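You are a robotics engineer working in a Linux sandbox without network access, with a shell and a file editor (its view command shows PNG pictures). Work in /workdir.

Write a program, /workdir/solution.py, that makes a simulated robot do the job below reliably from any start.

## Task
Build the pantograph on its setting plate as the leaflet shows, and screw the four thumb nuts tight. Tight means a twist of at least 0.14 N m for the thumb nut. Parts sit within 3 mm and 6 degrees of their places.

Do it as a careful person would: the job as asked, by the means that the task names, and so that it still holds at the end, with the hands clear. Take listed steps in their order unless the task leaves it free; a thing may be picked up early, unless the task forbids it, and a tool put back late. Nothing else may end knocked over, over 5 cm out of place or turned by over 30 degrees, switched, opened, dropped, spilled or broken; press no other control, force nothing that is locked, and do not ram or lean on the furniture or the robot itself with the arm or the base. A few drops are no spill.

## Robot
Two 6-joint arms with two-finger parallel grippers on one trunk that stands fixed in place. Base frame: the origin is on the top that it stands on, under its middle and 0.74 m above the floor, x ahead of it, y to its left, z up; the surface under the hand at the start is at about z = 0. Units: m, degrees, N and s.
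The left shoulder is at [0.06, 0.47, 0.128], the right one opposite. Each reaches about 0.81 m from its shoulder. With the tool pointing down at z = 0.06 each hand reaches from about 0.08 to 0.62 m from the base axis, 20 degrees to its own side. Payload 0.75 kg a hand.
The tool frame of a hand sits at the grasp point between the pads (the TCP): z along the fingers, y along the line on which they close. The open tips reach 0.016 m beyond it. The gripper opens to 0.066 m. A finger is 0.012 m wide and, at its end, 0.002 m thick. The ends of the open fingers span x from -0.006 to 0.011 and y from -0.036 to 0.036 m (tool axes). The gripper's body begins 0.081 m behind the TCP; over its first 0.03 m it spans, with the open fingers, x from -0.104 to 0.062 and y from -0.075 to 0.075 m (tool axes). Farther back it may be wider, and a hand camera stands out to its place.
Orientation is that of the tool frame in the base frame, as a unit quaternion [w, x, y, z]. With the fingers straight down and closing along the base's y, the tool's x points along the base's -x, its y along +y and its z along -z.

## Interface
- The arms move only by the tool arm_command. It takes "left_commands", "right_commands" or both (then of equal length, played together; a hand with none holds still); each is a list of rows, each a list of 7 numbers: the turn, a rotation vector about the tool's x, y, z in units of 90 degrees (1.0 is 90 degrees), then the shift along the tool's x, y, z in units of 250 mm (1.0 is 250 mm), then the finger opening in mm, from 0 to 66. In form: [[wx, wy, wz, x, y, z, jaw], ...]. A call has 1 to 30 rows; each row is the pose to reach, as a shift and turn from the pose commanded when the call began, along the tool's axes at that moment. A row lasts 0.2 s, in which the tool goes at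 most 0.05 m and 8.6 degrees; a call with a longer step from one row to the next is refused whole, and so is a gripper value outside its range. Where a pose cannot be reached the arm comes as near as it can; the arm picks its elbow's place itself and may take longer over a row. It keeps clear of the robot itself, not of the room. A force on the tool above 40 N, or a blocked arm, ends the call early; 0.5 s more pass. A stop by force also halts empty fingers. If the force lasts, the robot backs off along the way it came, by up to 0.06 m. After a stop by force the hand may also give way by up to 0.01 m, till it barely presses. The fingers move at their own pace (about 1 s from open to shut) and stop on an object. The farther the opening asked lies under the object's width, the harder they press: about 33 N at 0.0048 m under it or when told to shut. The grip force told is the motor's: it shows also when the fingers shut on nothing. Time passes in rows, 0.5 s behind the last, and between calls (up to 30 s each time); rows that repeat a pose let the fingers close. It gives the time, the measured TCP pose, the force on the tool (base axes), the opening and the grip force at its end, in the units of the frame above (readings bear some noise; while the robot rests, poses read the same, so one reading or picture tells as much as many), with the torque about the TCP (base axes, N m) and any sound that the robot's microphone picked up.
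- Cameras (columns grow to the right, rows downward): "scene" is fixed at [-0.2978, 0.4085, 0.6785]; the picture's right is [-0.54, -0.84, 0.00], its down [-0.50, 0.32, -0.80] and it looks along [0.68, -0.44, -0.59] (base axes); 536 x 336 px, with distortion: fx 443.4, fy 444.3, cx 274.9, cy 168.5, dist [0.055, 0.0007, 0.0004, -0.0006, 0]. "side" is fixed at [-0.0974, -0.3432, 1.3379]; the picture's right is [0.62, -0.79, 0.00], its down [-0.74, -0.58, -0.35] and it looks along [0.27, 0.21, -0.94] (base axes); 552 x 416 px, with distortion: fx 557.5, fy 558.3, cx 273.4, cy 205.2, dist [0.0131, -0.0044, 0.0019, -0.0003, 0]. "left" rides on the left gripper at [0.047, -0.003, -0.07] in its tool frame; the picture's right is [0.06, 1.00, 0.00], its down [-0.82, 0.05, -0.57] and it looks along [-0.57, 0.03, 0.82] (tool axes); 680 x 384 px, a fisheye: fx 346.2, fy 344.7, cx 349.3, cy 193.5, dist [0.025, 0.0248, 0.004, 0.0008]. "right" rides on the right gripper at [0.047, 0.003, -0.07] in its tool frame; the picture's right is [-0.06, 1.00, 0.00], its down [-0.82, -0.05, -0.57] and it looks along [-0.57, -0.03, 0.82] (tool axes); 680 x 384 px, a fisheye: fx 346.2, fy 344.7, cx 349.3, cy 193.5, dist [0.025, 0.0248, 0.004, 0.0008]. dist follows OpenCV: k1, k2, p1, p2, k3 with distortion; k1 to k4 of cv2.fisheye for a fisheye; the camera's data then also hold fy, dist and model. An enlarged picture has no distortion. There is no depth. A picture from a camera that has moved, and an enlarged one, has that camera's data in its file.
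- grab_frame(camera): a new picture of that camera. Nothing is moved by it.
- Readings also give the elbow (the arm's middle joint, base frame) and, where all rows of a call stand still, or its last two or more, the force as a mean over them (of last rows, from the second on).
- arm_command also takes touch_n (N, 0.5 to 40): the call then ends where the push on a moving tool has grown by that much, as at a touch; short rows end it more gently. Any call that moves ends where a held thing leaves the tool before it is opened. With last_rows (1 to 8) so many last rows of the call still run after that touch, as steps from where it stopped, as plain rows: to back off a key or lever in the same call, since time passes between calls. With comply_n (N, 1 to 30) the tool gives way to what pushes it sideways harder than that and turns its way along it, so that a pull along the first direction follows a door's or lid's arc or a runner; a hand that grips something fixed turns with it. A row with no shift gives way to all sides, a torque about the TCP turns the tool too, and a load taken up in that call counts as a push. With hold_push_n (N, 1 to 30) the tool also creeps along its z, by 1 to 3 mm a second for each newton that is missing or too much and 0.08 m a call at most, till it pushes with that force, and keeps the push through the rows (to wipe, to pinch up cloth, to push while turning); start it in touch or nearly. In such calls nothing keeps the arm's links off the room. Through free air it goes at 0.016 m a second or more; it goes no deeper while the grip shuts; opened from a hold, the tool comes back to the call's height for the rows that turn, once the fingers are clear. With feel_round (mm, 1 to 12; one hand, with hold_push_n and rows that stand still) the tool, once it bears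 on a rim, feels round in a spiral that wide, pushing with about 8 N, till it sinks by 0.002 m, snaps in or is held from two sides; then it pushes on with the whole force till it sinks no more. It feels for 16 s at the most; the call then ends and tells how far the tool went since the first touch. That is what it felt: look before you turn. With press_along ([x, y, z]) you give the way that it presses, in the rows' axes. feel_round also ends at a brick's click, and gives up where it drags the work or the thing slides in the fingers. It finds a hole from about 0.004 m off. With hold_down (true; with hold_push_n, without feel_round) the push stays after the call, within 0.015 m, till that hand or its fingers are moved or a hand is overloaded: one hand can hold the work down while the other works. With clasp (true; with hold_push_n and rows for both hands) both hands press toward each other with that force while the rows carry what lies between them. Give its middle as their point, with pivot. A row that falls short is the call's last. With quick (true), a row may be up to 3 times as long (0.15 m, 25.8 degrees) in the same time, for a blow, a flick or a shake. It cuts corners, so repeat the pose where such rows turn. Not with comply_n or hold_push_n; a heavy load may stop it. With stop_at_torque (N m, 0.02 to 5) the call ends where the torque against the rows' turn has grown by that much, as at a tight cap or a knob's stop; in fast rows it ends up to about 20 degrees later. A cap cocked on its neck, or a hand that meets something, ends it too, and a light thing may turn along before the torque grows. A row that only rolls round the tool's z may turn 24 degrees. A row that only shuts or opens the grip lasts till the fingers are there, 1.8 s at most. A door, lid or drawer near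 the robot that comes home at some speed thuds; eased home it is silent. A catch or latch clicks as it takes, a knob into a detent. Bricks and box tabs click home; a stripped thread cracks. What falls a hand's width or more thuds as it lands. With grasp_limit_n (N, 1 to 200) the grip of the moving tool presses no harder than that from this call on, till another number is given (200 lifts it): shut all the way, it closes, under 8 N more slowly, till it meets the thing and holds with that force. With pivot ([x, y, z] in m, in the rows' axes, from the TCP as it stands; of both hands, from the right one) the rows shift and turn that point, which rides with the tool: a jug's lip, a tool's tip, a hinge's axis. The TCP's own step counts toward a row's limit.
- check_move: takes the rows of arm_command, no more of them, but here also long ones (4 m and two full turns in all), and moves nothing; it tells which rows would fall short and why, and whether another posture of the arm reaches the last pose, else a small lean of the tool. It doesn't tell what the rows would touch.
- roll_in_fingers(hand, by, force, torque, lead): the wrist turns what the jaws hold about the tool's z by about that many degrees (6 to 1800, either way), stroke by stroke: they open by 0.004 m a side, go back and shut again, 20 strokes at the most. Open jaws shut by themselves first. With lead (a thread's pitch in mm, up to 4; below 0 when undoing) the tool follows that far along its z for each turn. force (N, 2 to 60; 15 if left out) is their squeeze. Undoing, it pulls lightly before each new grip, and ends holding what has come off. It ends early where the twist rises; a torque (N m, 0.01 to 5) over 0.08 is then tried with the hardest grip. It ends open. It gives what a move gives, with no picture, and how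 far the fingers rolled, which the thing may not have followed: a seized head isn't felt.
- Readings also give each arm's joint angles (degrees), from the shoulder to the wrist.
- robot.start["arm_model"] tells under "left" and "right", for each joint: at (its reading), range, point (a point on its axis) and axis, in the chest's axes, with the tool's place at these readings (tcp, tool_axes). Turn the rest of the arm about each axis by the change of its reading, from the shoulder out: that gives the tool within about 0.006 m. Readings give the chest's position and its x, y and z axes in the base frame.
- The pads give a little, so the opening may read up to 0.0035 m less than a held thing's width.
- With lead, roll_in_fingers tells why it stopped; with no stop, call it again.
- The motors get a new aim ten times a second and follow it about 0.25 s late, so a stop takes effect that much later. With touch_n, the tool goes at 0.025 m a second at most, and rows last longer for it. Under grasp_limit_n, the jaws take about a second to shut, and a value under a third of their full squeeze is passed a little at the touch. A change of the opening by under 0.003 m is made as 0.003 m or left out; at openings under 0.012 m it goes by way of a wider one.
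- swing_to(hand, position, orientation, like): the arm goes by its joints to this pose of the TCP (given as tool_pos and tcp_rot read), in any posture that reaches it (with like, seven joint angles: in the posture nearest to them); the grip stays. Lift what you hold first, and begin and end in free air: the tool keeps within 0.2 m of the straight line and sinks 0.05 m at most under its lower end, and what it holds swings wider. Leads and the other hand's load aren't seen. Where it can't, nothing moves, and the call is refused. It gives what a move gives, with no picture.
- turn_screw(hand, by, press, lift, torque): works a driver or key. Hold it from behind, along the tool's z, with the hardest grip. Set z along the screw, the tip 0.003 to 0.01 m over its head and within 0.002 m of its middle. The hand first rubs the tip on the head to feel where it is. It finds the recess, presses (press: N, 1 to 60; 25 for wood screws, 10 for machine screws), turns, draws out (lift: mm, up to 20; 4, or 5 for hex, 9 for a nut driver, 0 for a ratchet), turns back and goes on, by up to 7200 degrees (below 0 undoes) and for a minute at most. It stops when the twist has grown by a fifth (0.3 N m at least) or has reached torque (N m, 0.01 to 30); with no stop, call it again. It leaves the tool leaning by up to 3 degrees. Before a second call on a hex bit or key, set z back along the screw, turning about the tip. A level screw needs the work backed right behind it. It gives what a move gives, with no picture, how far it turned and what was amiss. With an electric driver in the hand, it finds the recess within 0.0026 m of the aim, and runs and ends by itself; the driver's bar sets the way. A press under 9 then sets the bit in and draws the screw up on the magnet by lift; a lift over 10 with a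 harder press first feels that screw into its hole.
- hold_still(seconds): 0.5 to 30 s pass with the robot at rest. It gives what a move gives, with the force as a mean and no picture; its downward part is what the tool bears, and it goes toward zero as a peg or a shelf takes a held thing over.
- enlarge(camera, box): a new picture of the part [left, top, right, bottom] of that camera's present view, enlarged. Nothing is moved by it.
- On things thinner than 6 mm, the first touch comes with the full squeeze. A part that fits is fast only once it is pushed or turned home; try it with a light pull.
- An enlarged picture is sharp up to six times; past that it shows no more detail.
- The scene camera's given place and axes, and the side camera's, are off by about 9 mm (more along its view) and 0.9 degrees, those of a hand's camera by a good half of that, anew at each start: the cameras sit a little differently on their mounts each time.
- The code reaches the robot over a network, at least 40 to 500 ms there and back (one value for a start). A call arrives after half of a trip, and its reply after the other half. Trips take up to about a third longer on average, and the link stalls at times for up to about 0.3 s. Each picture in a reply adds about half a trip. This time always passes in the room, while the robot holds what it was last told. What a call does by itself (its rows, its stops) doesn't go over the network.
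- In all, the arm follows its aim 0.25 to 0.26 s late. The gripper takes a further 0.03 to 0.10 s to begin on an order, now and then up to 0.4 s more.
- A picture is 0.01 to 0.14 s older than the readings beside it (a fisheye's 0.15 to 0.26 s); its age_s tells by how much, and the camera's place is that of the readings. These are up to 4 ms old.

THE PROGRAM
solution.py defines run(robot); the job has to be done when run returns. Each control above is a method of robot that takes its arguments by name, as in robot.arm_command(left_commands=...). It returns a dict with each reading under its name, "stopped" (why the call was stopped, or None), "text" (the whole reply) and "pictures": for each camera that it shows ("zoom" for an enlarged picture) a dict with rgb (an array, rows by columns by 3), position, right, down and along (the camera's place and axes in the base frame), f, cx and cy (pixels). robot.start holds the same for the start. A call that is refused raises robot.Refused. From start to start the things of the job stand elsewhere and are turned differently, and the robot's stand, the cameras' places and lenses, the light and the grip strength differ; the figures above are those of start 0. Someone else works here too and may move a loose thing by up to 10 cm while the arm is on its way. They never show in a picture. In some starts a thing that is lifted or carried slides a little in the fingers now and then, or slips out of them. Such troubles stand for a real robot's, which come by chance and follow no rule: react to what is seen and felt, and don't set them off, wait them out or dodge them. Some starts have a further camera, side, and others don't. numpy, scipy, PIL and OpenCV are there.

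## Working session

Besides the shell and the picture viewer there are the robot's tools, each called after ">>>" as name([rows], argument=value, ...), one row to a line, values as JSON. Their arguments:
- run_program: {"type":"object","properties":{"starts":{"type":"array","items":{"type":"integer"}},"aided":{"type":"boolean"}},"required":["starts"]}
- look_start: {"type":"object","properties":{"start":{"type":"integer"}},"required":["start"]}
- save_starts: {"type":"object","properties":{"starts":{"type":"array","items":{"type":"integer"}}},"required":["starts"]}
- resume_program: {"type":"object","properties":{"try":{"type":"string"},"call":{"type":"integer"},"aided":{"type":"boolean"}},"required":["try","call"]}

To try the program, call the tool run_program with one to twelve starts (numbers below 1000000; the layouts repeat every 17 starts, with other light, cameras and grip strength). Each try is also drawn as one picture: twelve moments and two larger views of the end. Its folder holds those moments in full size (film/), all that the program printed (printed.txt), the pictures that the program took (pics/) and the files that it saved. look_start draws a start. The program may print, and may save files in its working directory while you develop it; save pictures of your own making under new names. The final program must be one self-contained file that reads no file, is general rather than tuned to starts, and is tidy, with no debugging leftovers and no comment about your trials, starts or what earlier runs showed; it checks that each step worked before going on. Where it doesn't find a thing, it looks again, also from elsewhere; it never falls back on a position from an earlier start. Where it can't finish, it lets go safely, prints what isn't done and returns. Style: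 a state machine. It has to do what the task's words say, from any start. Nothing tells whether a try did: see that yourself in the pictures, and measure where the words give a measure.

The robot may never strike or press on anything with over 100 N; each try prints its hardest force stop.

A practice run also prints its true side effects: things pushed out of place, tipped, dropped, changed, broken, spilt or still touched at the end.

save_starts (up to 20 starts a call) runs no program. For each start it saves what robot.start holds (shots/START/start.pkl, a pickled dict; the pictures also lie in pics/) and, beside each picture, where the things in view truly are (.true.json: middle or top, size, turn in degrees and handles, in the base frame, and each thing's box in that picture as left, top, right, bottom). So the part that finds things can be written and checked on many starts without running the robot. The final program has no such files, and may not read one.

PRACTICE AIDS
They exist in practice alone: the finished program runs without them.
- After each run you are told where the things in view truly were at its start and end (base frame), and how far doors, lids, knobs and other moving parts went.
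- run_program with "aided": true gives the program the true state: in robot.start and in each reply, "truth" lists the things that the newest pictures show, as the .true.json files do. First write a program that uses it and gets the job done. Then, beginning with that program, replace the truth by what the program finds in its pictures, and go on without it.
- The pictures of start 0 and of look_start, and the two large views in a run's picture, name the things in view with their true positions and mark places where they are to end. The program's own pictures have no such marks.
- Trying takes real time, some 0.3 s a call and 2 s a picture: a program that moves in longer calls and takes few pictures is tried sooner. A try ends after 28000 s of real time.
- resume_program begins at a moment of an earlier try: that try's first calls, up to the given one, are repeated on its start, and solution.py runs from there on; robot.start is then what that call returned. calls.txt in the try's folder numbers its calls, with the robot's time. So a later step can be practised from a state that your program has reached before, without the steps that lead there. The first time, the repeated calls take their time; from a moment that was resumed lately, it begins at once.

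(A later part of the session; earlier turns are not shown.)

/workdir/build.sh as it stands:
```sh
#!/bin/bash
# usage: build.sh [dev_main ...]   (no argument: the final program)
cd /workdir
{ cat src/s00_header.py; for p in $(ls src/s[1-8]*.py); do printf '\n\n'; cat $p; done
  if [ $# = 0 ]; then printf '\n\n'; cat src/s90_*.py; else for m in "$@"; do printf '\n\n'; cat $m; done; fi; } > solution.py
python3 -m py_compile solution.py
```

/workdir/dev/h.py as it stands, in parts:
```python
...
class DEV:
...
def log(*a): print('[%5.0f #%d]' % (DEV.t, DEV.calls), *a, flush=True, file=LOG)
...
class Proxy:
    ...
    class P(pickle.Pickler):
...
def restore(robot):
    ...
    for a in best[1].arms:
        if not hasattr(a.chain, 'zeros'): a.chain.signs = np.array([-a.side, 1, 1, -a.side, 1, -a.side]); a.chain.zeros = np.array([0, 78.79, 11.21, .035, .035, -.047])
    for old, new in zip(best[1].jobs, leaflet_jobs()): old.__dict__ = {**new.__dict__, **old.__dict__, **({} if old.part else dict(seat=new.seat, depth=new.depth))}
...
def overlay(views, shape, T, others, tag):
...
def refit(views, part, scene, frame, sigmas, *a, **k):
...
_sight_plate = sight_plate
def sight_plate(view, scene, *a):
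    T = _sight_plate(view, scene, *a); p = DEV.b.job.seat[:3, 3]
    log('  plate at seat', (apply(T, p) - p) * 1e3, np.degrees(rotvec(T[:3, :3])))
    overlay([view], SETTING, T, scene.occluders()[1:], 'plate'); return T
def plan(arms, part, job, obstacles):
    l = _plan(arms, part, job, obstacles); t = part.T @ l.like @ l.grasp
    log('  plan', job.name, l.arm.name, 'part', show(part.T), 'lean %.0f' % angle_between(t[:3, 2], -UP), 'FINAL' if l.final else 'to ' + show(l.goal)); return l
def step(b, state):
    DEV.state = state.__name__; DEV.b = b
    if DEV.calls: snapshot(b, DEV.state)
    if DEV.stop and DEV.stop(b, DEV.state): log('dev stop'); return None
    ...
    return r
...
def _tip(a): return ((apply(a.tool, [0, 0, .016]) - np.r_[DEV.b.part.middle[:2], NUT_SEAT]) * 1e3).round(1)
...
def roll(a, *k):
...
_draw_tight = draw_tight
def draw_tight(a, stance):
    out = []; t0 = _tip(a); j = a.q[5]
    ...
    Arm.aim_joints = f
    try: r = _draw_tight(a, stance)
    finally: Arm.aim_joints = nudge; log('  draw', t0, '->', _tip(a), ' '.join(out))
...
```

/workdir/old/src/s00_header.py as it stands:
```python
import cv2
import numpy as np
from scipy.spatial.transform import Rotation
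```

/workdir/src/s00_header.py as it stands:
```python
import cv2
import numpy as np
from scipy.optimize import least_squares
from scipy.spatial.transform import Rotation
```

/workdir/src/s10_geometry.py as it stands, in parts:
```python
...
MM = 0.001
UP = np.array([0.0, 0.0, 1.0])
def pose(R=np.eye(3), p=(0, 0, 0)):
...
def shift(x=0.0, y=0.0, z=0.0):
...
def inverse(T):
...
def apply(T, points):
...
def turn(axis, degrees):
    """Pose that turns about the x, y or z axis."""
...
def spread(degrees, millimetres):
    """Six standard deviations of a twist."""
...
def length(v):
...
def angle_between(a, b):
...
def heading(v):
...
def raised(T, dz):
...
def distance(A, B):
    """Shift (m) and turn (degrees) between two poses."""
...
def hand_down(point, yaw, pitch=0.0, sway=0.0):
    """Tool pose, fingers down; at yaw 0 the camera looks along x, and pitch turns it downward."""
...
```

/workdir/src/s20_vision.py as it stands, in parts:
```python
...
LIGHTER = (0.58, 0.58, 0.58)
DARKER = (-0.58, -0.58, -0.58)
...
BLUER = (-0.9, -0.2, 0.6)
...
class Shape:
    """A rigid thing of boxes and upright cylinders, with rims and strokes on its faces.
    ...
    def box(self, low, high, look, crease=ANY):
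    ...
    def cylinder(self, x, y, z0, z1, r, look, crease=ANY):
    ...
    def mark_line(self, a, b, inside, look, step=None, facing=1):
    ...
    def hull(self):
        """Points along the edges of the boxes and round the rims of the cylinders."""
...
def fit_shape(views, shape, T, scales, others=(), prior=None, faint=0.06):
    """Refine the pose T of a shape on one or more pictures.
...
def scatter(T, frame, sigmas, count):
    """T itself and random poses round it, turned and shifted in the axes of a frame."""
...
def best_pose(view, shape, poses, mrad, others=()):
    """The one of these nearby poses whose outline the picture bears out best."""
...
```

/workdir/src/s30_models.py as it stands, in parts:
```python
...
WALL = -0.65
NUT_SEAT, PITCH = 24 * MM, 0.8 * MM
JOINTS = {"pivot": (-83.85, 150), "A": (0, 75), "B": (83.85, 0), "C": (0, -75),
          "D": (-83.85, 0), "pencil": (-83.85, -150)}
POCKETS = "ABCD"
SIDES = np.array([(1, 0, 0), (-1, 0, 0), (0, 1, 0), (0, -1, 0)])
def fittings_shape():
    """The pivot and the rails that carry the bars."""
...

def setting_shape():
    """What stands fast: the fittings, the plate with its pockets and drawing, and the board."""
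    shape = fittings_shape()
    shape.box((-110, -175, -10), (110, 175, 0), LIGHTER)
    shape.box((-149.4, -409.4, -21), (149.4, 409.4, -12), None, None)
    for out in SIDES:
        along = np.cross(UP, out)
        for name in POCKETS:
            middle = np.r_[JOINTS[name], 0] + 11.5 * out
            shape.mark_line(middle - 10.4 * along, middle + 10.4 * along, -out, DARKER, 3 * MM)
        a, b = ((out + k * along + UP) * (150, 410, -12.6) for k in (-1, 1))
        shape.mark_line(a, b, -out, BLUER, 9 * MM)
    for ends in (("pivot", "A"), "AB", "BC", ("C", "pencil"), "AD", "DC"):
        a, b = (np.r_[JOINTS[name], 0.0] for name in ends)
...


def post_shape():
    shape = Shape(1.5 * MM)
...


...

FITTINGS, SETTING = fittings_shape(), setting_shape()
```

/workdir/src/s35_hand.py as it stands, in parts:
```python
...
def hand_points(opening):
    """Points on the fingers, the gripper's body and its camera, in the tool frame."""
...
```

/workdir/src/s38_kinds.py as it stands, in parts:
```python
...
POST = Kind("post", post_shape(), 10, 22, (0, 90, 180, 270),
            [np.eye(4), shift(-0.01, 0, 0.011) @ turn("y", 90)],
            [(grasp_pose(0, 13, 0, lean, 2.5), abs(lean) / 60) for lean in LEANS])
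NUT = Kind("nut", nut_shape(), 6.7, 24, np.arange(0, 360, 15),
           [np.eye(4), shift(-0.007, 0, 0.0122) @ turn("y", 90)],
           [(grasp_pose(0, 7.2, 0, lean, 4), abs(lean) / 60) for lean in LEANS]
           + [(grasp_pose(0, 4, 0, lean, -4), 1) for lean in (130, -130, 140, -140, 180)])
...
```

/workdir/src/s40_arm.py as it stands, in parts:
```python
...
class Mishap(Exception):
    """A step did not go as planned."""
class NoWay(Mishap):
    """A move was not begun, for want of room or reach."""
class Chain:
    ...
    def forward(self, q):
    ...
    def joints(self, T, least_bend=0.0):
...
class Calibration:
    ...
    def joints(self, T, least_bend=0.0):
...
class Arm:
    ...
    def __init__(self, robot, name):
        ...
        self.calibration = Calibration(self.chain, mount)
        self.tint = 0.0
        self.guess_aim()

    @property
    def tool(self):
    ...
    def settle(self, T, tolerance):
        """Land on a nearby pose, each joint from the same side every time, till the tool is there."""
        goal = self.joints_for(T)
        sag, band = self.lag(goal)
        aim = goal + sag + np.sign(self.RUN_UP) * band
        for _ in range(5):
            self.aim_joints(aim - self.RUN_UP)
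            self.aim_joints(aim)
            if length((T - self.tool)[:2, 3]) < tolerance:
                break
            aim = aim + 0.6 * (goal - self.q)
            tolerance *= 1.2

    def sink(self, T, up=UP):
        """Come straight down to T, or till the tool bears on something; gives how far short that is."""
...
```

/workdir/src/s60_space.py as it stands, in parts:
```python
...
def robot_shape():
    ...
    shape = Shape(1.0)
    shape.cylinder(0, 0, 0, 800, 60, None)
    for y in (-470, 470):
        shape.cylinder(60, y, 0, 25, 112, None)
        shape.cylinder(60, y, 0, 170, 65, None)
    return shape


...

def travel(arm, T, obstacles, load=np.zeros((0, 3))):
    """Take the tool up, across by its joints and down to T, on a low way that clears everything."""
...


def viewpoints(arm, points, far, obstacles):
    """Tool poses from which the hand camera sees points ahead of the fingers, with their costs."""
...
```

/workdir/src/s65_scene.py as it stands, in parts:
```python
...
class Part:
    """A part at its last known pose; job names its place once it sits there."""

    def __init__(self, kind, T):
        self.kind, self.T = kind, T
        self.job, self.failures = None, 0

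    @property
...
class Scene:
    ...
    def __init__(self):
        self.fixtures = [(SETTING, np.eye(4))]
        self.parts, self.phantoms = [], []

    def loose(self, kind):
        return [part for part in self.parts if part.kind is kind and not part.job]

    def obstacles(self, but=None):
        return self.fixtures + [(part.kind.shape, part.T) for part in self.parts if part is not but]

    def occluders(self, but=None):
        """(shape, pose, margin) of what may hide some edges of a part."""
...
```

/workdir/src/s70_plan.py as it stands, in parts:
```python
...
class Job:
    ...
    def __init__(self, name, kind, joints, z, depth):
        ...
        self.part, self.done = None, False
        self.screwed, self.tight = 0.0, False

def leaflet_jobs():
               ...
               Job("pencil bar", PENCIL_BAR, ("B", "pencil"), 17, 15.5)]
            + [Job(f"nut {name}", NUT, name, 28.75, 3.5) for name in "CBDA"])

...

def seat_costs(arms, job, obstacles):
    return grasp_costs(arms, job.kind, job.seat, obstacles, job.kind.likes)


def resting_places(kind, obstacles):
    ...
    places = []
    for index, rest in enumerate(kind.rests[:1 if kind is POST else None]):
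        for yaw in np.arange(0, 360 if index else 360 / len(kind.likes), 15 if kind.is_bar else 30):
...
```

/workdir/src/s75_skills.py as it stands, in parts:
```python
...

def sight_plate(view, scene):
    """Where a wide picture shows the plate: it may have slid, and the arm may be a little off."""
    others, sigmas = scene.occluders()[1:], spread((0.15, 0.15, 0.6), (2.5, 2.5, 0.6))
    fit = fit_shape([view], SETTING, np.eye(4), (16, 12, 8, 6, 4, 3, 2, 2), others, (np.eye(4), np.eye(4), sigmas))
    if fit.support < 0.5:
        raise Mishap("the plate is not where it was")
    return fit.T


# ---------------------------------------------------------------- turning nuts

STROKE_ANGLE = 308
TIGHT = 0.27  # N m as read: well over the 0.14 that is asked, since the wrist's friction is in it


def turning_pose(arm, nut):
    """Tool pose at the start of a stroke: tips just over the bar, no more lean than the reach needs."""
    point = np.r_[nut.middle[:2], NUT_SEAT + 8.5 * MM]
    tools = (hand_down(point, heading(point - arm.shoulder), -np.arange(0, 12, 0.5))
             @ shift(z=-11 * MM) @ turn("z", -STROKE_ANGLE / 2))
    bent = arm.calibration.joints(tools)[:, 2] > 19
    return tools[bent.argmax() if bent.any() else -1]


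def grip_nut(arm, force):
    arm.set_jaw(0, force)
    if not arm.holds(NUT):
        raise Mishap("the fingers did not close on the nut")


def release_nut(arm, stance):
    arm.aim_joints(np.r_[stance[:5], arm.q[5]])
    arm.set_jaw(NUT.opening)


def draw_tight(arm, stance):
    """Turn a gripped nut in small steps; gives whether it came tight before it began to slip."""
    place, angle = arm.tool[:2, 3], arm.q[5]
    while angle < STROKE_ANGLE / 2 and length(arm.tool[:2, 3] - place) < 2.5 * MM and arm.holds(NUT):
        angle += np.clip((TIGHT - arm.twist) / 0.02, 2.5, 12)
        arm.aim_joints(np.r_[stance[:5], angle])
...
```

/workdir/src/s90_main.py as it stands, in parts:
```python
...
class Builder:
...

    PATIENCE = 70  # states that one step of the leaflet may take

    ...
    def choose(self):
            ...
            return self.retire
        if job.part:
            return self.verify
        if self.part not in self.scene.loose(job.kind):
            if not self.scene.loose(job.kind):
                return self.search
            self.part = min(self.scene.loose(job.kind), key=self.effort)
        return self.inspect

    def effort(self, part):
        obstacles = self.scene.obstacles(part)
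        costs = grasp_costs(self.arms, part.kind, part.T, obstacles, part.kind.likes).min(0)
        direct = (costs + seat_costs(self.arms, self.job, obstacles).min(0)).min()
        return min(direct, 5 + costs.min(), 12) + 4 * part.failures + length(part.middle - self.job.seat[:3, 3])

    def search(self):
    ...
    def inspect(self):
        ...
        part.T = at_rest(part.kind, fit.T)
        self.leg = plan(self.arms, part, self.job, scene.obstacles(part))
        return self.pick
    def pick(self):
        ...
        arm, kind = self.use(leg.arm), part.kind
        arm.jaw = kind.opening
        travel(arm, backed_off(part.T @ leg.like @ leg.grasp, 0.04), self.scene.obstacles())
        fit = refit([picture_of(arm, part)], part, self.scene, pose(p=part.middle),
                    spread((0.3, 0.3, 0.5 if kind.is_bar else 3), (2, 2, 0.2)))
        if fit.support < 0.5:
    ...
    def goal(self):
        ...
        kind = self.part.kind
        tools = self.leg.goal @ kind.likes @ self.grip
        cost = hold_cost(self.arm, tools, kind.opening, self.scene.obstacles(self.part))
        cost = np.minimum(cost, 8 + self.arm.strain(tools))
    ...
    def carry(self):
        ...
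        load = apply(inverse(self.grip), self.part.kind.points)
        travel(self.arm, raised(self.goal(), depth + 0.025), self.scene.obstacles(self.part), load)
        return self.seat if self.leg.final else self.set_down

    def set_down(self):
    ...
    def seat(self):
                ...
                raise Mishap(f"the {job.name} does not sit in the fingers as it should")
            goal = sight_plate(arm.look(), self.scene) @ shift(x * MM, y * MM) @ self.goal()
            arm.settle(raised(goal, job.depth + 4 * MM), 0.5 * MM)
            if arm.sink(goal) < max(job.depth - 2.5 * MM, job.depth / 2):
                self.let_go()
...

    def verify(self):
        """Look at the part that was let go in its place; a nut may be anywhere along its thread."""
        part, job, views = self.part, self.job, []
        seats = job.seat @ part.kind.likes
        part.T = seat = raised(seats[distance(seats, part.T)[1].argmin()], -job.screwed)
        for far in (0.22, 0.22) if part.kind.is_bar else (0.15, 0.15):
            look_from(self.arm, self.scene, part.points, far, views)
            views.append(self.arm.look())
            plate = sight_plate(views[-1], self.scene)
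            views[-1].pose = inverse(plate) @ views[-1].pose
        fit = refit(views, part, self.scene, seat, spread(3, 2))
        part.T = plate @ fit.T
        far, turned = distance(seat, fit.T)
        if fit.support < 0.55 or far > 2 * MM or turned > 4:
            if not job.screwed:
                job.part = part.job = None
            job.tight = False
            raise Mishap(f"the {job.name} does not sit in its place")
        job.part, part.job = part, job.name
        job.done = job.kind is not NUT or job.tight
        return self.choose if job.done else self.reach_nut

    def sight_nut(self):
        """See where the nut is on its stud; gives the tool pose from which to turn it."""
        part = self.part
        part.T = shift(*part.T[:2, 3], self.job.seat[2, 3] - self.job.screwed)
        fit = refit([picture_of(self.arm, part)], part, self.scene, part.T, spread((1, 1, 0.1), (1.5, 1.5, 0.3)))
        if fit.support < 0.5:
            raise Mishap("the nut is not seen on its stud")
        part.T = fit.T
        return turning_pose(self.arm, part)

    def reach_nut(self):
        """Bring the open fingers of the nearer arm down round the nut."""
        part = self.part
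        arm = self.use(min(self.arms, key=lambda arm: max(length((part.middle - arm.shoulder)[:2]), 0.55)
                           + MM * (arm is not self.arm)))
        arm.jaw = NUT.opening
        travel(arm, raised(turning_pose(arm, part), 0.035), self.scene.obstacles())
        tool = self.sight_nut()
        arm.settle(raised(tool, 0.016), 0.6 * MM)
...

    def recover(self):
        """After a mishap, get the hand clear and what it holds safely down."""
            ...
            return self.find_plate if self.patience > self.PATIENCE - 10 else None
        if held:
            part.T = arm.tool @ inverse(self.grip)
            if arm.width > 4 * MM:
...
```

```bash
cd /workdir; cp -r src old/src_ctx5; python3 - <<'E'
import re
def sub(f,a,b,n=1):
    s=open(f).read(); assert s.count(a)>=1,(f,a); assert n==0 or s.count(a)==n,(f,a,s.count(a)); open(f,'w').write(s.replace(a,b))
# ---- models
sub('src/s30_models.py','''def setting_shape():
    """What stands fast: the fittings, the plate with its pockets and drawing, and the board."""
    shape = fittings_shape()
    shape.box((-110, -175, -10), (110, 175, 0), LIGHTER)
    shape.box((-149.4, -409.4, -21), (149.4, 409.4, -12), None, None)
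    for out in SIDES:
        along = np.cross(UP, out)
        for name in POCKETS:
            middle = np.r_[JOINTS[name], 0] + 11.5 * out
            shape.mark_line(middle - 10.4 * along, middle + 10.4 * along, -out, DARKER, 3 * MM)
        a, b = ((out + k * along + UP) * (150, 410, -12.6) for k in (-1, 1))
        shape.mark_line(a, b, -out, BLUER, 9 * MM)
''','''def add_plate(shape):
    """The plate with its pockets and its drawing."""
    shape.box((-110, -175, -10), (110, 175, 0), LIGHTER)
    for out in SIDES:
        along = np.cross(UP, out)
        for name in POCKETS:
            middle = np.r_[JOINTS[name], 0] + 11.5 * out
            shape.mark_line(middle - 10.4 * along, middle + 10.4 * along, -out, DARKER, 3 * MM)
''')
sub('src/s30_models.py','''def post_shape():''','''def add_board(shape):
    shape.box((-149.4, -409.4, -21), (149.4, 409.4, -12), None, None)
    for out in SIDES:
        a, b = ((out + k * np.cross(UP, out) + UP) * (150, 410, -12.6) for k in (-1, 1))
        shape.mark_line(a, b, -out, BLUER, 9 * MM)
    return shape


def post_shape():''')
sub('src/s30_models.py','FITTINGS, SETTING = fittings_shape(), setting_shape()','''FITTINGS, PLATE = fittings_shape(), add_plate(Shape(5 * MM))
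SETTING = add_board(add_plate(fittings_shape()))''')
# ---- space
sub('src/s60_space.py','''    shape.cylinder(0, 0, 0, 800, 60, None)
    for y in (-470, 470):
        shape.cylinder(60, y, 0, 25, 112, None)
        shape.cylinder(60, y, 0, 170, 65, None)
''','''    for height, radius in ((90, 55), (800, 28)):
        shape.cylinder(0, 0, 0, height, radius, None)
    for y in (-470, 470):
        for height, radius in ((25, 112), (120, 95), (170, 65)):
            shape.cylinder(60, y, 0, height, radius, None)
''')
s=open('src/s60_space.py').read(); a=s.index('def travel('); b=s.index('def viewpoints(')
s=s[:a]+'''def ways_to(arm, T):
    """Joint paths to a tool pose: the direct one, then ever higher ones, some with the arm drawn in."""
    end = arm.joints_for(T)
    ways = [[end]]
    for level in (0.075, 0.105, 0.15):
        up, over = (arm.joints_for(raised(P, max(level - P[2, 3], 0))) for P in (arm.tool, T))
        ways += [[up, end], [over, end], [up, over, end]]
        ways += [[up, (up + over) / 2 + draw * np.array([0, -1, 1.2, 0, -0.2, 0]), over, end]
                 for draw in (4, 10, 22, -10, -22)]
    return [np.vstack([np.vstack([arm.joint_path(a, b), b]) for a, b in zip([arm.q, *way], way)])[:-1]
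            for way in ways]


def travel(arm, T, obstacles, load=np.zeros((0, 3))):
    """Take the tool to T on the first way that clears everything, by a wide margin if there is one."""
    hand = hand_points(max(arm.width, arm.jaw))
    points = np.vstack([hand, load])
    wide = np.r_[np.clip(0.02 - 0.15 * hand[:, 2], 0.018, 0.03), np.full(len(load), 0.016)]
    ends = np.array([arm.tool, arm.calibration.tool(arm.joints_for(T))])
    for margin in (wide, 0.4 * wide):
        spare = (gaps(apply(ends, points), obstacles) - margin).min(-1)
        for path in ways_to(arm, T):
            tools = arm.calibration.tool(path)
            away = length(tools[:, None, :3, 3] - ends[:, :3, 3])
            needed = np.minimum((spare + 0.3 * away).min(-1) - 0.006, 0)
            clear = (gaps(apply(tools, points), obstacles) - margin).min(-1) > needed
            if clear.all() and arm.elbow_gap(path[1:]).min(initial=1) > 0.006:
                return arm.follow(path)
    raise NoWay(f"no free way for the {arm.name} arm")


'''+s[b:]; open('src/s60_space.py','w').write(s)
# ---- arm: learnt sag
sub('src/s40_arm.py','''        self.tint = 0.0
        self.guess_aim()
''','''        self.tint = 0.0
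        self.sag = self.lag(self.q)[0]
        self.guess_aim()
''')
sub('src/s40_arm.py','''        """Land on a nearby pose, each joint from the same side every time, till the tool is there."""
        goal = self.joints_for(T)
        sag, band = self.lag(goal)
        aim = goal + sag + np.sign(self.RUN_UP) * band
        for _ in range(5):
            self.aim_joints(aim - self.RUN_UP)
            self.aim_joints(aim)
''','''        """Land on a nearby pose, each joint from the same side every time, till the tool is there.

        Going to and fro also shows how far the joints sag there, apart from their friction.
        """
        goal, leads = self.joints_for(T), []
        sag, band = self.lag(goal)
        aim = goal + sag + np.sign(self.RUN_UP) * band
        for _ in range(5):
            for angles in (aim - self.RUN_UP, aim):
                self.aim_joints(angles)
                leads.append(angles - self.q)
            self.sag = np.mean(leads, 0)
''')
# ---- scene
sub('src/s65_scene.py','''    """A part at its last known pose; job names its place once it sits there."""

    def __init__(self, kind, T):
        self.kind, self.T = kind, T
        self.job, self.failures = None, 0
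''','''    """A part at its last known pose."""

    def __init__(self, kind, T):
        self.kind, self.T = kind, T
        self.job = None  # the name of its place, once it sits there
        self.failures = 0
        self.bad_holds = []  # tool poses from which it could not be taken
''')
sub('src/s65_scene.py','''        self.parts, self.phantoms = [], []
''','''        self.parts, self.phantoms = [], []
        self.plate, self.plate_lost = np.eye(4), False

    def move_plate(self, T):
        for part in self.parts:
            if part.job:
                part.T = T @ inverse(self.plate) @ part.T
        self.plate, self.plate_lost = T, False
''')
# ---- plan
sub('src/s70_plan.py','''def seat_costs(arms, job, obstacles):
    return grasp_costs(arms, job.kind, job.seat, obstacles, job.kind.likes)
''','''def pick_costs(arms, part, obstacles):
    """Costs of taking a part where it lies, by [like, arm, grasp]; holds that failed count against it."""
    kind = part.kind
    tools = (part.T @ kind.likes)[:, None, None] @ kind.grasps
    doubt = sum(np.maximum(4 - distance(tools, tool)[1] / 15, 0) for tool in part.bad_holds)
    return grasp_costs(arms, kind, part.T, obstacles, kind.likes) + doubt
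''')
sub('src/s70_plan.py','enumerate(kind.rests[:1 if kind is POST else None])','enumerate(kind.rests)')
sub('src/s70_plan.py','''def plan(arms, part, job, obstacles):
    """The first leg of the cheapest way for a part to its place, with new grips on the way."""
    kind, regrip = part.kind, 3.0
    first = grasp_costs(arms, kind, part.T, obstacles, kind.likes)
    goals, costs = [job.seat], [seat_costs(arms, job, obstacles).min(0)]
''','''def plan(arms, part, seat, obstacles):
    """The first leg of the cheapest way for a part to its seat, with new grips on the way."""
    kind, regrip = part.kind, 3.0
    first = pick_costs(arms, part, obstacles)
    goals, costs = [seat], [grasp_costs(arms, kind, seat, obstacles, kind.likes).min(0)]
''')
# ---- skills
s=open('src/s75_skills.py').read(); a=s.index('def sight_plate(')
s=s[:a]+'''def sight_plate(view, scene):
    """Follow the plate in a wide picture: it may have slid, and the arm may be a little off."""
    others, T = scene.occluders()[1:], scene.plate
    if scene.plate_lost:
        for size, mrad in ((40, 30), (12, 16), (4, 8)):
            T = best_pose(view, PLATE, scatter(T, T, spread((0, 0, size / 4), (size, size, 0)), 4000), mrad)
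    T = shift(*T[:2, 3]) @ turn("z", heading(T[:3, 0]))
    fit = fit_shape([view], PLATE, T, (16, 12, 8, 6, 4, 3, 2, 2), others,
                    (T, np.eye(4), spread((0.15, 0.15, 0.6), (2.5, 2.5, 0.6))))
    if fit.support < 0.5:
        scene.plate_lost = True
        raise Mishap("the plate is not where it was")
    scene.move_plate(fit.T)


# ---------------------------------------------------------------- turning nuts

STROKE_ANGLE = 308
TIGHT = 0.27  # N m as read: well over the 0.14 that is asked, since the wrist's friction is in it


def turning_pose(arm, nut):
    """Tool pose at the start of a stroke; it leans a little where that keeps the elbow bent."""
    point = np.r_[nut.middle[:2], (NUT_SEAT + nut.T[2, 3]) / 2 + 8.7 * MM]
    leans = np.arange(0, 12, 0.25)
    tools = (hand_down(point, heading(point - arm.shoulder), -leans)
             @ shift(z=-11 * MM) @ turn("z", -STROKE_ANGLE / 2))
    bends = np.maximum(arm.calibration.joints(tools)[:, 2], 1)
    return tools[((leans / 4) ** 2 + (28 / bends) ** 2).argmin()]


def is_stretched(arm):
    """Near full stretch the hand's height wanders by some millimetres with every move."""
    return arm.q[2] < 38


def grips_well(arm, nut):
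    """Whether the pads have the nut's rim, with their tips clear of the bar under it."""
    tips = apply(arm.tool, [0, 0, 0.016])[2]
    return arm.holds(NUT) and NUT_SEAT + 1.5 * MM < tips < nut.T[2, 3] + 6 * MM


def bearing_down(arm, stance, angle):
    """Joint aims that weigh lightly on a gripped nut, so that its post stays in the pocket."""
    return np.r_[arm.chain.joints(raised(arm.chain.forward(stance), -5 * MM))[:5], angle]


def draw_tight(arm, nut, stance):
    """Turn a gripped nut in small steps; gives whether it came tight before it began to slip."""
    place, angle = arm.tool[:2, 3], arm.q[5]
    while angle < STROKE_ANGLE / 2 and length(arm.tool[:2, 3] - place) < 2.5 * MM:
        angle += np.clip((TIGHT - arm.twist) / 0.02, 2.5, 12)
        arm.aim_joints(bearing_down(arm, stance, angle))
        if not grips_well(arm, nut):
            break
        if arm.twist > TIGHT:
            return True
    return False
'''; open('src/s75_skills.py','w').write(s)
# ---- main
f='src/s90_main.py'
sub(f,'''        if job.part:
            return self.verify
        if self.part not in self.scene.loose(job.kind):
            if not self.scene.loose(job.kind):
                return self.search
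            self.part = min(self.scene.loose(job.kind), key=self.effort)
        return self.inspect

    def effort(self, part):
        obstacles = self.scene.obstacles(part)
        costs = grasp_costs(self.arms, part.kind, part.T, obstacles, part.kind.likes).min(0)
        direct = (costs + seat_costs(self.arms, self.job, obstacles).min(0)).min()
        return min(direct, 5 + costs.min(), 12) + 4 * part.failures + length(part.middle - self.job.seat[:3, 3])
''','''        if self.scene.plate_lost:
            return self.find_plate_again
        if job.part:
            return self.verify
        if not self.scene.loose(job.kind):
            return self.search
        self.part = min(self.scene.loose(job.kind), key=self.effort)
        return self.inspect

    @property
    def place(self):
        return self.scene.plate @ self.job.seat

    def effort(self, part):
        obstacles = self.scene.obstacles(part)
        costs = pick_costs(self.arms, part, obstacles).min(0)
        direct = (costs + grasp_costs(self.arms, part.kind, self.place, obstacles, part.kind.likes).min(0)).min()
        return (min(direct, 5 + costs.min(), 12) + length(part.middle - self.place[:3, 3])
                + 3 * part.failures - 6 * (part is self.part))

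    def find_plate_again(self):
        points = apply(self.scene.plate, PLATE.hull())
        look_from(self.use(self.arms[self.arm is self.arms[0]]), self.scene, points, 0.3)
        sight_plate(self.arm.look(), self.scene)
        return self.choose
''')
sub(f,'plan(self.arms, part, self.job, scene.obstacles(part))','plan(self.arms, part, self.place, scene.obstacles(part))')
sub(f,'''        arm.jaw = kind.opening
        travel(arm, backed_off(part.T @ leg.like @ leg.grasp, 0.04), self.scene.obstacles())
''','''        arm.jaw = kind.opening
        part.bad_holds.append(part.T @ leg.like @ leg.grasp)
        travel(arm, backed_off(part.bad_holds[-1], 0.04), self.scene.obstacles())
''')
sub(f,'''        tools = self.leg.goal @ kind.likes @ self.grip
''','''        tools = (self.place if self.leg.final else self.leg.goal) @ kind.likes @ self.grip
''')
sub(f,'''self.scene.obstacles(self.part), load)
        return''','''self.scene.obstacles(self.part), load)
        self.part.bad_holds = []
        return''')
sub(f,'''            goal = sight_plate(arm.look(), self.scene) @ shift(x * MM, y * MM) @ self.goal()
''','''            sight_plate(arm.look(), self.scene)
            goal = shift(x * MM, y * MM) @ self.goal()
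''')
s=open(f).read(); a=s.index('    def verify('); b=s.index('    def recover(')
s=s[:a]+'''    def verify(self):
        """Look from two sides at the part that was let go in its place."""
        part, job, scene, views, eyes = self.part, self.job, self.scene, [], []
        seats = raised(job.seat @ part.kind.likes, -job.screwed)
        seat = seats[distance(scene.plate @ seats, part.T)[1].argmin()]
        part.T, part.job, job.part = scene.plate @ seat, job.name, part
        for _ in range(2):
            look_from(self.arm, scene, part.points, 0.22 if part.kind.is_bar else 0.15, views)
            views.append(self.arm.look())
            sight_plate(views[-1], scene)
            eyes.append(inverse(scene.plate) @ views[-1].pose)
        views[0].pose, seat = scene.plate @ eyes[0], part.T
        fit = refit(views, part, scene, seat, spread(3, 2))
        part.T, higher = fit.T, (fit.T - seat)[2, 3]
        on_thread = job.screwed > 0 and abs(higher) > 1.5 * MM
        far, turned = distance(raised(seat, higher * on_thread), fit.T)
        if fit.support < 0.55 or far > 2 * MM or turned > 4:
            if not job.screwed:
                job.part = part.job = None
            job.tight = False
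            raise Mishap(f"the {job.name} does not sit in its place")
        if on_thread:
            job.screwed, job.tight = np.clip(job.screwed - higher, 0.1 * MM, THREAD), False
        job.done = job.kind is not NUT or job.tight
        return self.choose if job.done else self.reach_nut

    def sight_nut(self):
        """See where the nut is on its stud; gives the tool pose from which to turn it."""
        part = self.part
        part.T = shift(*part.T[:2, 3], NUT_SEAT + THREAD - self.job.screwed)
        fit = refit([picture_of(self.arm, part)], part, self.scene, part.T, spread((1, 1, 0.1), (1.5, 1.5, 0.3)))
        if fit.support < 0.5:
            raise Mishap("the nut is not seen on its stud")
        part.T = fit.T
        return turning_pose(self.arm, part)

    def reach_nut(self):
        """Bring the open fingers of the nearer arm down round the nut."""
        part = self.part
        arm = self.use(min(self.arms, key=lambda arm: max(length((part.middle - arm.shoulder)[:2]), 0.55)
                           + MM * (arm is not self.arm)))
        arm.jaw = NUT.opening
        travel(arm, raised(turning_pose(arm, part), 0.035), self.scene.obstacles())
        tool = self.sight_nut()
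        arm.settle(raised(tool, 0.016), 0.6 * MM)
        arm.sink(raised(tool, 1.5 * MM * is_stretched(arm)))
        self.stance = arm.joints_for(tool) + arm.sag
        arm.aim_joints(self.stance)
        return self.turn_nut

    def turn_nut(self):
        """One stroke: a long one while the thread is surely free, after that a careful one."""
        arm, job, nut = self.arm, self.job, self.part
        free = 0 if job.met else (THREAD - job.screwed) / PITCH * 360 - 40
        arm.set_jaw(0, 20 if free > 20 else 200)
        arm.aim_joints(bearing_down(arm, self.stance, arm.q[5]))
        angle = arm.q[5]
        if grips_well(arm, nut) and free > 20:
            job.met = arm.roll(min(free, STROKE_ANGLE), 14, 0.1)
        elif grips_well(arm, nut):
            job.met, job.tight = False, draw_tight(arm, nut, self.stance)
        turned = arm.q[5] - angle
        job.screwed = THREAD if job.tight else min(job.screwed + PITCH * turned / 360, THREAD)
        arm.aim_joints(np.r_[self.stance[:5], arm.q[5]])
        arm.set_jaw(NUT.opening)
        return self.turn_back if turned and not job.tight and not is_stretched(arm) else self.leave_nut

    def turn_back(self):
        """Turn the open hand back for the next stroke, and see that it still stands true round the nut."""
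        self.arm.aim_joints(self.stance)
        off = (self.arm.tool - self.sight_nut())[:3, 3]
        return self.turn_nut if max(length(off[:2]), abs(off[2])) < 1.8 * MM else self.leave_nut

    def leave_nut(self):
        self.arm.slide(raised(self.arm.tool, 0.035))
        return self.verify if self.job.tight else self.reach_nut

'''+s[b:]; open(f,'w').write(s)
sub(f,'''        if held:
            part.T = arm.tool''','''        if part:
            part.failures += 1
        if held:
            part.T = arm.tool''')
sub(f,'PATIENCE = 70','PATIENCE = 90')
sub('src/s30_models.py','NUT_SEAT, PITCH = 24 * MM, 0.8 * MM','NUT_SEAT, THREAD, PITCH = 24 * MM, 4.75 * MM, 0.8 * MM  # a nut that is put on has THREAD to go')
sub('src/s70_plan.py','''        self.screwed, self.tight = 0.0, False''','''        self.screwed, self.met, self.tight = 0.0, False, False''')
sub('src/s70_plan.py','NUT, name, 28.75, 3.5)','NUT, name, (NUT_SEAT + THREAD) / MM, 3.5)')
# ---- harness
f='dev/h.py'
sub(f,'''    T = _sight_plate(view, scene, *a); p = DEV.b.job.seat[:3, 3]''','''    _sight_plate(view, scene, *a); T = scene.plate; p = DEV.b.job.seat[:3, 3]''')
sub(f,"overlay([view], SETTING, T, scene.occluders()[1:], 'plate'); return T","overlay([view], PLATE, T, scene.occluders()[1:], 'plate')")
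sub(f,"log('  plan', job.name, l.arm.name","log('  plan', DEV.b.job.name, l.arm.name")
sub(f,"def draw_tight(a, stance):","def draw_tight(a, nut, stance):")
sub(f,"_draw_tight(a, stance)","_draw_tight(a, nut, stance)")
sub(f,"        if not hasattr(a.chain, 'zeros')","        a.__dict__.setdefault('sag', a.lag(a.q)[0])\n        if not hasattr(a.chain, 'zeros')")
open(f,'a').write('''
_turn_nut = Builder.turn_nut
def turn_nut(b):
    a = b.arm; t0 = _tip(a); r = _turn_nut(b); log('  stroke', t0, '->', _tip(a), 'lean %.1f j2 %.0f' % (angle_between(a.tool[:3, 2], -UP), a.q[2]), 'sag', (a.sag - a.lag(a.q)[0])[1:3], 'screwed %.2f' % (b.job.screwed * 1e3)); return r
turn_nut.__name__ = 'turn_nut'; Builder.turn_nut = turn_nut
''')
sub('sm',"'run_down':'.'","'run_down':'.','turn_nut':'.','turn_back':'','leave_nut':''")
E
cat > dev/x.py <<'E'
DEV.stop = lambda b, s: b.job.name == 'nut D'
E
./build.sh src/s90_main.py dev/h.py dev/x.py; ls runs/032_start2/state_05[2-5]*
```

```text
runs/032_start2/state_0529_verify.pkl
runs/032_start2/state_0533_reach_nut.pkl
runs/032_start2/state_0545_run_down.pkl
runs/032_start2/state_0551_run_down.pkl
runs/032_start2/state_0553_recover.pkl
runs/032_start2/state_0555_choose.pkl
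runs/032_start2/state_0555_verify.pkl
runs/032_start2/state_0557_recover.pkl
runs/032_start2/state_0558_choose.pkl
runs/032_start2/state_0558_verify.pkl
```

>>> resume_program(try="032_start3", call=542)

```text
start 3: the program crashed; ended at 828 s after 0 calls; force stops 0; side effects: none; picture: runs/036_start3/film.png
truly, at the start (base frame, m): long bar middle [0.324, 0.316, 0.035], turned 3.0 degrees; short bar middle [0.328, 0.221, 0.035], turned 3.0 degrees; pencil bar middle [0.314, 0.268, 0.043], turned 3.0 degrees; short bar middle [0.322, 0.364, 0.035], turned 3.0 degrees; joint post middle [0.435, -0.392, 0.028], turned 90.0 degrees; joint post middle [0.199, -0.061, 0.028], turned 101.0 degrees; joint post middle [0.368, -0.337, 0.028], turned 115.0 degrees; joint post middle [0.419, -0.27, 0.028], turned 174.0 degrees; thumb nut middle [0.295, -0.384, 0.015], turned -36.0 degrees; thumb nut middle [0.158, -0.3, 0.006], turned 147.0 degrees; thumb nut middle [0.509, -0.264, 0.008], turned -67.0 degrees; thumb nut middle [0.354, -0.45, 0.006], turned 159.0 degrees; setting plate middle [0.338, -0.013, 0.026], turned -87.0 degrees; pantograph board middle [0.338, -0.013, 0.016], turned -87.0 degrees; pantograph leaflet middle [0.604, 0.007, 0.133], turned -87.0 degrees
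truly, at the end (base frame, m): long bar middle [0.335, 0.061, 0.035], turned -39.0 degrees; short bar middle [0.298, -0.053, 0.035], turned -39.0 degrees; pencil bar middle [0.342, -0.089, 0.05], turned -135.0 degrees; short bar middle [0.295, 0.021, 0.042], turned -136.0 degrees; joint post middle [0.255, -0.017, 0.034], turned -178.0 degrees; joint post middle [0.421, -0.01, 0.034], turned 92.0 degrees; joint post middle [0.335, 0.061, 0.034], turned -178.0 degrees; joint post middle [0.341, -0.088, 0.034], turned -179.0 degrees; thumb nut middle [0.341, -0.088, 0.051], turned 0.0 degrees; thumb nut middle [0.421, -0.01, 0.056], turned 126.0 degrees; thumb nut middle [0.509, -0.264, 0.008], turned -67.0 degrees; thumb nut middle [0.354, -0.45, 0.006], turned 159.0 degrees; setting plate middle [0.338, -0.013, 0.026], turned -87.0 degrees; pantograph board middle [0.338, -0.013, 0.016], turned -87.0 degrees; pantograph leaflet middle [0.604, 0.007, 0.133], turned -87.0 degrees
Traceback (most recent call last):
  File "solution.py", line 2092, in run
    b.run(getattr(b, getattr(DEV, 'first', state)))
          ~~~~~~~^^^^^^^^^^^^^^^^^^^^^^^^^^^^^^^^^
AttributeError: 'Builder' object has no attribute 'test'
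```

```bash
cd /workdir; ./lg "" 190 | grep -E "roll|stroke|draw|PRINT|plate at|SOUND"
```

```text
(no output)
```

```bash
cd /workdir; rm -f runs/*/state_*_test.pkl; sed -i "s/if DEV.calls: snapshot/if DEV.calls and DEV.state != 'test': snapshot/" dev/h.py; ./build.sh src/s90_main.py dev/h.py dev/x.py
```

```text
(no output)
```

>>> resume_program(try="032_start3", call=542)

```text
start 3: the program ran to its end; ended at 1364 s after 458 calls; force stops 0; side effects: none; picture: runs/037_start3/film.png
truly, at the start (base frame, m): long bar middle [0.324, 0.316, 0.035], turned 3.0 degrees; short bar middle [0.328, 0.221, 0.035], turned 3.0 degrees; pencil bar middle [0.314, 0.268, 0.043], turned 3.0 degrees; short bar middle [0.322, 0.364, 0.035], turned 3.0 degrees; joint post middle [0.435, -0.392, 0.028], turned 90.0 degrees; joint post middle [0.199, -0.061, 0.028], turned 101.0 degrees; joint post middle [0.368, -0.337, 0.028], turned 115.0 degrees; joint post middle [0.419, -0.27, 0.028], turned 174.0 degrees; thumb nut middle [0.295, -0.384, 0.015], turned -36.0 degrees; thumb nut middle [0.158, -0.3, 0.006], turned 147.0 degrees; thumb nut middle [0.509, -0.264, 0.008], turned -67.0 degrees; thumb nut middle [0.354, -0.45, 0.006], turned 159.0 degrees; setting plate middle [0.338, -0.013, 0.026], turned -87.0 degrees; pantograph board middle [0.338, -0.013, 0.016], turned -87.0 degrees; pantograph leaflet middle [0.604, 0.007, 0.133], turned -87.0 degrees
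truly, at the end (base frame, m): long bar middle [0.335, 0.061, 0.035], turned -39.0 degrees; short bar middle [0.299, -0.052, 0.035], turned -39.0 degrees; pencil bar middle [0.341, -0.087, 0.05], turned -136.0 degrees; short bar middle [0.295, 0.022, 0.042], turned -136.0 degrees; joint post middle [0.255, -0.017, 0.034], turned -178.0 degrees; joint post middle [0.422, -0.01, 0.034], turned 92.0 degrees; joint post middle [0.335, 0.061, 0.034], turned -177.0 degrees; joint post middle [0.341, -0.088, 0.034], turned -177.0 degrees; thumb nut middle [0.341, -0.088, 0.051], turned 2.0 degrees; thumb nut middle [0.422, -0.01, 0.053], turned 141.0 degrees; thumb nut middle [0.509, -0.264, 0.008], turned -67.0 degrees; thumb nut middle [0.354, -0.45, 0.006], turned 159.0 degrees; setting plate middle [0.338, -0.013, 0.026], turned -87.0 degrees; pantograph board middle [0.338, -0.013, 0.016], turned -87.0 degrees; pantograph leaflet middle [0.604, 0.007, 0.133], turned -87.0 degrees
Not done: nut B, nut D, nut A
```

```bash
cd /workdir; ./lg "" 190 | grep -E "roll|stroke|draw|PRINT|plate at|SOUND"
```

```text
[ 852 #558] stroke [-0.2 0.3 1.7] -> [-1.1 -0.6 1.3] lean 2.0 j2 25 sag [-0.06 0.14] screwed 0.00
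[ 867 #573] stroke [0.1 0.1 1.2] -> [-0.9 -0.7 1.3] lean 2.3 j2 26 sag [-0.29 0.51] screwed 0.00
[ 885 #590] stroke [-0.5 -0.2 7.7] -> [-1.2 -0.5 1.9] lean 2.1 j2 26 sag [-0.11 0.09] screwed 0.00
[ 900 #605] stroke [ 0. -0.6 1. ] -> [-1.4 -0.8 1.2] lean 1.9 j2 25 sag [ 0.07 -0.16] screwed 0.00
[ 917 #622] stroke [-0.2 -0.6 7.1] -> [-1. 0.5 3.5] lean 2.2 j2 25 sag [0.03 0.07] screwed 0.00
[ 935 #640] stroke [-0.5 0. 2.9] -> [-1. -0.5 -1.2] lean 2.2 j2 27 sag [-0.03 0.36] screwed 0.00
[ 953 #658] stroke [-0.4 0.4 3.2] -> [-0.4 0.3 9.4] lean 2.5 j2 24 sag [-0. -0.17] screwed 0.00
[ 968 #672] stroke [-0.7 -0.4 1.7] -> [-1.1 -1.2 -1.1] lean 1.7 j2 25 sag [-0.25 0.63] screwed 0.00
[ 983 #687] stroke [ 0.2 -0.5 1.2] -> [-0.8 -0.9 -0.4] lean 2.1 j2 26 sag [-0.19 0.36] screwed 0.00
[ 1001 #704] stroke [-0.7 0.4 -1.9] -> [-1.5 -0.6 -0.8] lean 1.8 j2 26 sag [-0.14 0.28] screwed 0.00
[ 1020 #719] roll [0.8 0.6 4.9] -> [0.6 0.4 2.8] by 308 w 22.9 21.8 g 20.4 Mz 0.0 0.03 
[ 1022 #721] stroke [0.8 0.1 6.5] -> [ 0.5 -0.3 6. ] lean 2.5 j2 25 sag [ 0.17 -0.3 ] screwed 0.68
[ 1053 #742] stroke [ 0.9 -0.2 6.5] -> [-0.4 0.9 8.9] lean 2.6 j2 25 sag [ 0.05 -0.26] screwed 0.68
[ 1069 #758] stroke [-0.2 -0.5 -0.3] -> [-1.3 -0.8 0.5] lean 1.8 j2 26 sag [ 0.03 -0. ] screwed 0.68
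[ 1084 #773] stroke [-0.4 -0.7 -1.1] -> [-0.6 -0.8 -1.6] lean 1.8 j2 25 sag [-0.2 0.4] screwed 0.68
[ 1103 #786] roll [0. 0.5 2.6] -> [ 1. -0.9 3.5] by 308 w 22.9 21.8 g 15.4 Mz -0.01 0.03 
[ 1105 #788] stroke [-0.3 0. 2.7] -> [ 0.4 -0.7 3. ] lean 2.2 j2 25 sag [0.01 0.18] screwed 1.37
[ 1136 #808] stroke [-0.6 -0.1 0.2] -> [-1.2 -0. 3.1] lean 2.2 j2 25 sag [ 0.16 -0.11] screwed 1.37
[ 1150 #822] stroke [-0.4 -0.3 -1.2] -> [-1.3 -0.6 -3.1] lean 1.9 j2 26 sag [-0.17 0.55] screwed 1.37
[ 1168 #836] roll [0.2 0.8 5.3] -> [ 0.4 -1. 4.3] by 308 w 22.9 21.8 g 20.6 Mz 0.02 0.04 
[ 1171 #838] stroke [-0.3 0.4 5.7] -> [ 1.4 -0.5 9.3] lean 2.9 j2 25 sag [-0.14 0.28] screwed 2.05
[ 1199 #856] stroke [-0.2 -0.4 0.8] -> [-0.8 0.1 1.3] lean 2.2 j2 25 sag [ 0.09 -0.25] screwed 2.05
[ 1215 #869] roll [1. 0.8 2.4] -> [ 4.6 -1.7 2.8] by 184 MET w 22.6 22.2 g 15.2 Mz 0.01 -0.01 
[ 1217 #871] stroke [ 0.7 -0.8 3.3] -> [ 0.5 -1.1 8.8] lean 2.6 j2 26 sag [-0.09 0.42] screwed 2.46
[ 1270 #917] draw [-0.2 0.3 3.8] -> [-0.4 -0.4 3.5] 12:0.08/21.8 21:0.04/21.8 32:0.02/21.8 44:0.04/21.8 56:0.03/21.8 68:0.03/21.8 80:0.05/21.8 91:0.05/21.8 101:0.05/21.8 113:0.08/21.8 1
[ 1272 #919] stroke [ 0.3 -0.3 1.8] -> [ 0.6 0. 11.3] lean 2.8 j2 25 sag [ 0.05 -0.31] screwed 3.15
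[ 1300 #937] stroke [-0.1 -0.2 -0.3] -> [-0.5 0.2 1.1] lean 2.2 j2 25 sag [-0.17 0.21] screwed 3.15
[ 1317 #953] stroke [0.7 0.6 5.3] -> [-1. -0.6 0.5] lean 1.9 j2 25 sag [-0.27 0.33] screwed 3.15
[ 1334 #970] stroke [-0.7 -0.3 -2.3] -> [-0.9 -0.7 -1.5] lean 1.9 j2 26 sag [-0.15 0.32] screwed 3.15
[ 1349 #985] stroke [-0.2 -1. 5.4] -> [-0.9 -0.6 -2.3] lean 2.1 j2 26 sag [-0.21 0.43] screwed 3.15
[ 1364 #1000] PRINT Not done: nut B, nut D, nut A
```

```bash
cd /workdir; ./lg "" 150 | grep -E "sink|stroke" | sed 's/rot.*//; s/lean.*//' | paste - - | sed -E 's/\[ *[0-9]+ #[0-9]+\]//g; s/-?[0-9.]+,-?[0-9.]+,//g' | head -26; sed -n 545,560p runs/037_start3/calls.txt | cut -c1-250
```

```text
 sink 10.5 3.9 -0.0 j2 24 	 stroke [-0.2 0.3 1.7] -> [-1.1 -0.6 1.3] 
 sink 8.4 5.7 -0.1 j2 24 	 stroke [0.1 0.1 1.2] -> [-0.9 -0.7 1.3] 
 sink 10.3 6.1 0.0 j2 24 	 stroke [-0.5 -0.2 7.7] -> [-1.2 -0.5 1.9] 
 sink 6.8 4.2 -0.1 j2 23 	 stroke [ 0. -0.6 1. ] -> [-1.4 -0.8 1.2] 
 sink 9.2 7.8 -1.0 j2 24 	 stroke [-0.2 -0.6 7.1] -> [-1. 0.5 3.5] 
 sink 9.1 6.7 1.1 1.1 0.9 -3.3 j2 25 	 stroke [-0.5 0. 2.9] -> [-1. -0.5 -1.2] 
 sink 10.9 5.3 4.2 -0.8 j2 24 	 stroke [-0.4 0.4 3.2] -> [-0.4 0.3 9.4] 
 sink 10.4 4.4 1.3 -0.0 j2 24 	 stroke [-0.7 -0.4 1.7] -> [-1.1 -1.2 -1.1] 
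 sink 8.9 6.3 0.2 j2 23 	 stroke [ 0.2 -0.5 1.2] -> [-0.8 -0.9 -0.4] 
 sink 6.6 4.1 0.5 j2 23 	 stroke [-0.7 0.4 -1.9] -> [-1.5 -0.6 -0.8] 
 sink 8.9 7.6 0.8 0.7 j2 24 	 stroke [0.8 0.1 6.5] -> [ 0.5 -0.3 6. ] 
 sink 14.1 8.5 3.7 -0.2 j2 24 	 stroke [ 0.9 -0.2 6.5] -> [-0.4 0.9 8.9] 
 sink 8.3 4.8 1.5 -3.3 j2 24 	 stroke [-0.2 -0.5 -0.3] -> [-1.3 -0.8 0.5] 
 sink 10.1 3.3 0.3 j2 24 	 stroke [-0.4 -0.7 -1.1] -> [-0.6 -0.8 -1.6] 
 sink 10.7 9.4 4.5 -1.0 j2 25 	 stroke [-0.3 0. 2.7] -> [ 0.4 -0.7 3. ] 
 sink 11.3 8.1 3.1 1.1 -1.8 j2 23 	 stroke [-0.6 -0.1 0.2] -> [-1.2 -0. 3.1] 
 sink 11.9 5.1 2.6 -2.8 j2 24 	 stroke [-0.4 -0.3 -1.2] -> [-1.3 -0.6 -3.1] 
 sink 9.6 4.8 -0.5 j2 25 	 stroke [-0.3 0.4 5.7] -> [ 1.4 -0.5 9.3] 
 sink 7.8 5.8 -0.3 j2 23 	 stroke [-0.2 -0.4 0.8] -> [-0.8 0.1 1.3] 
 sink 11.0 8.0 5.7 -0.0 j2 24 	 stroke [ 0.7 -0.8 3.3] -> [ 0.5 -1.1 8.8] 
 sink 9.7 7.3 0.8 0.3 j2 25 	 stroke [ 0.3 -0.3 1.8] -> [ 0.6 0. 11.3] 
 sink 9.5 5.1 -0.5 j2 24 	 stroke [-0.1 -0.2 -0.3] -> [-0.5 0.2 1.1] 
 sink 6.0 5.5 0.9 -0.8 j2 24 	 stroke [0.7 0.6 5.3] -> [-1. -0.6 0.5] 
 sink 10.0 1.6 0.3 j2 24 	 stroke [-0.7 -0.3 -2.3] -> [-0.9 -0.7 -1.5] 
 sink 9.4 5.9 -0.3 j2 25 	 stroke [-0.2 -1. 5.4] -> [-0.9 -0.6 -2.3] 
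 sink 10.8 6.3 3.0 1.0 -1.7 j2 24 	
545 839.3 s arm_command
546 839.5 s enlarge
547 840.8 s swing_to
548 841.8 s swing_to
549 842.8 s swing_to
550 843.7 s swing_to
551 844.6 s swing_to
552 845.5 s swing_to
553 846.4 s swing_to
554 847.3 s swing_to
555 849.0 s arm_command
556 849.9 s swing_to
557 850.8 s swing_to
558 852.1 s arm_command
559 853.6 s arm_command
560 854.7 s arm_command
```

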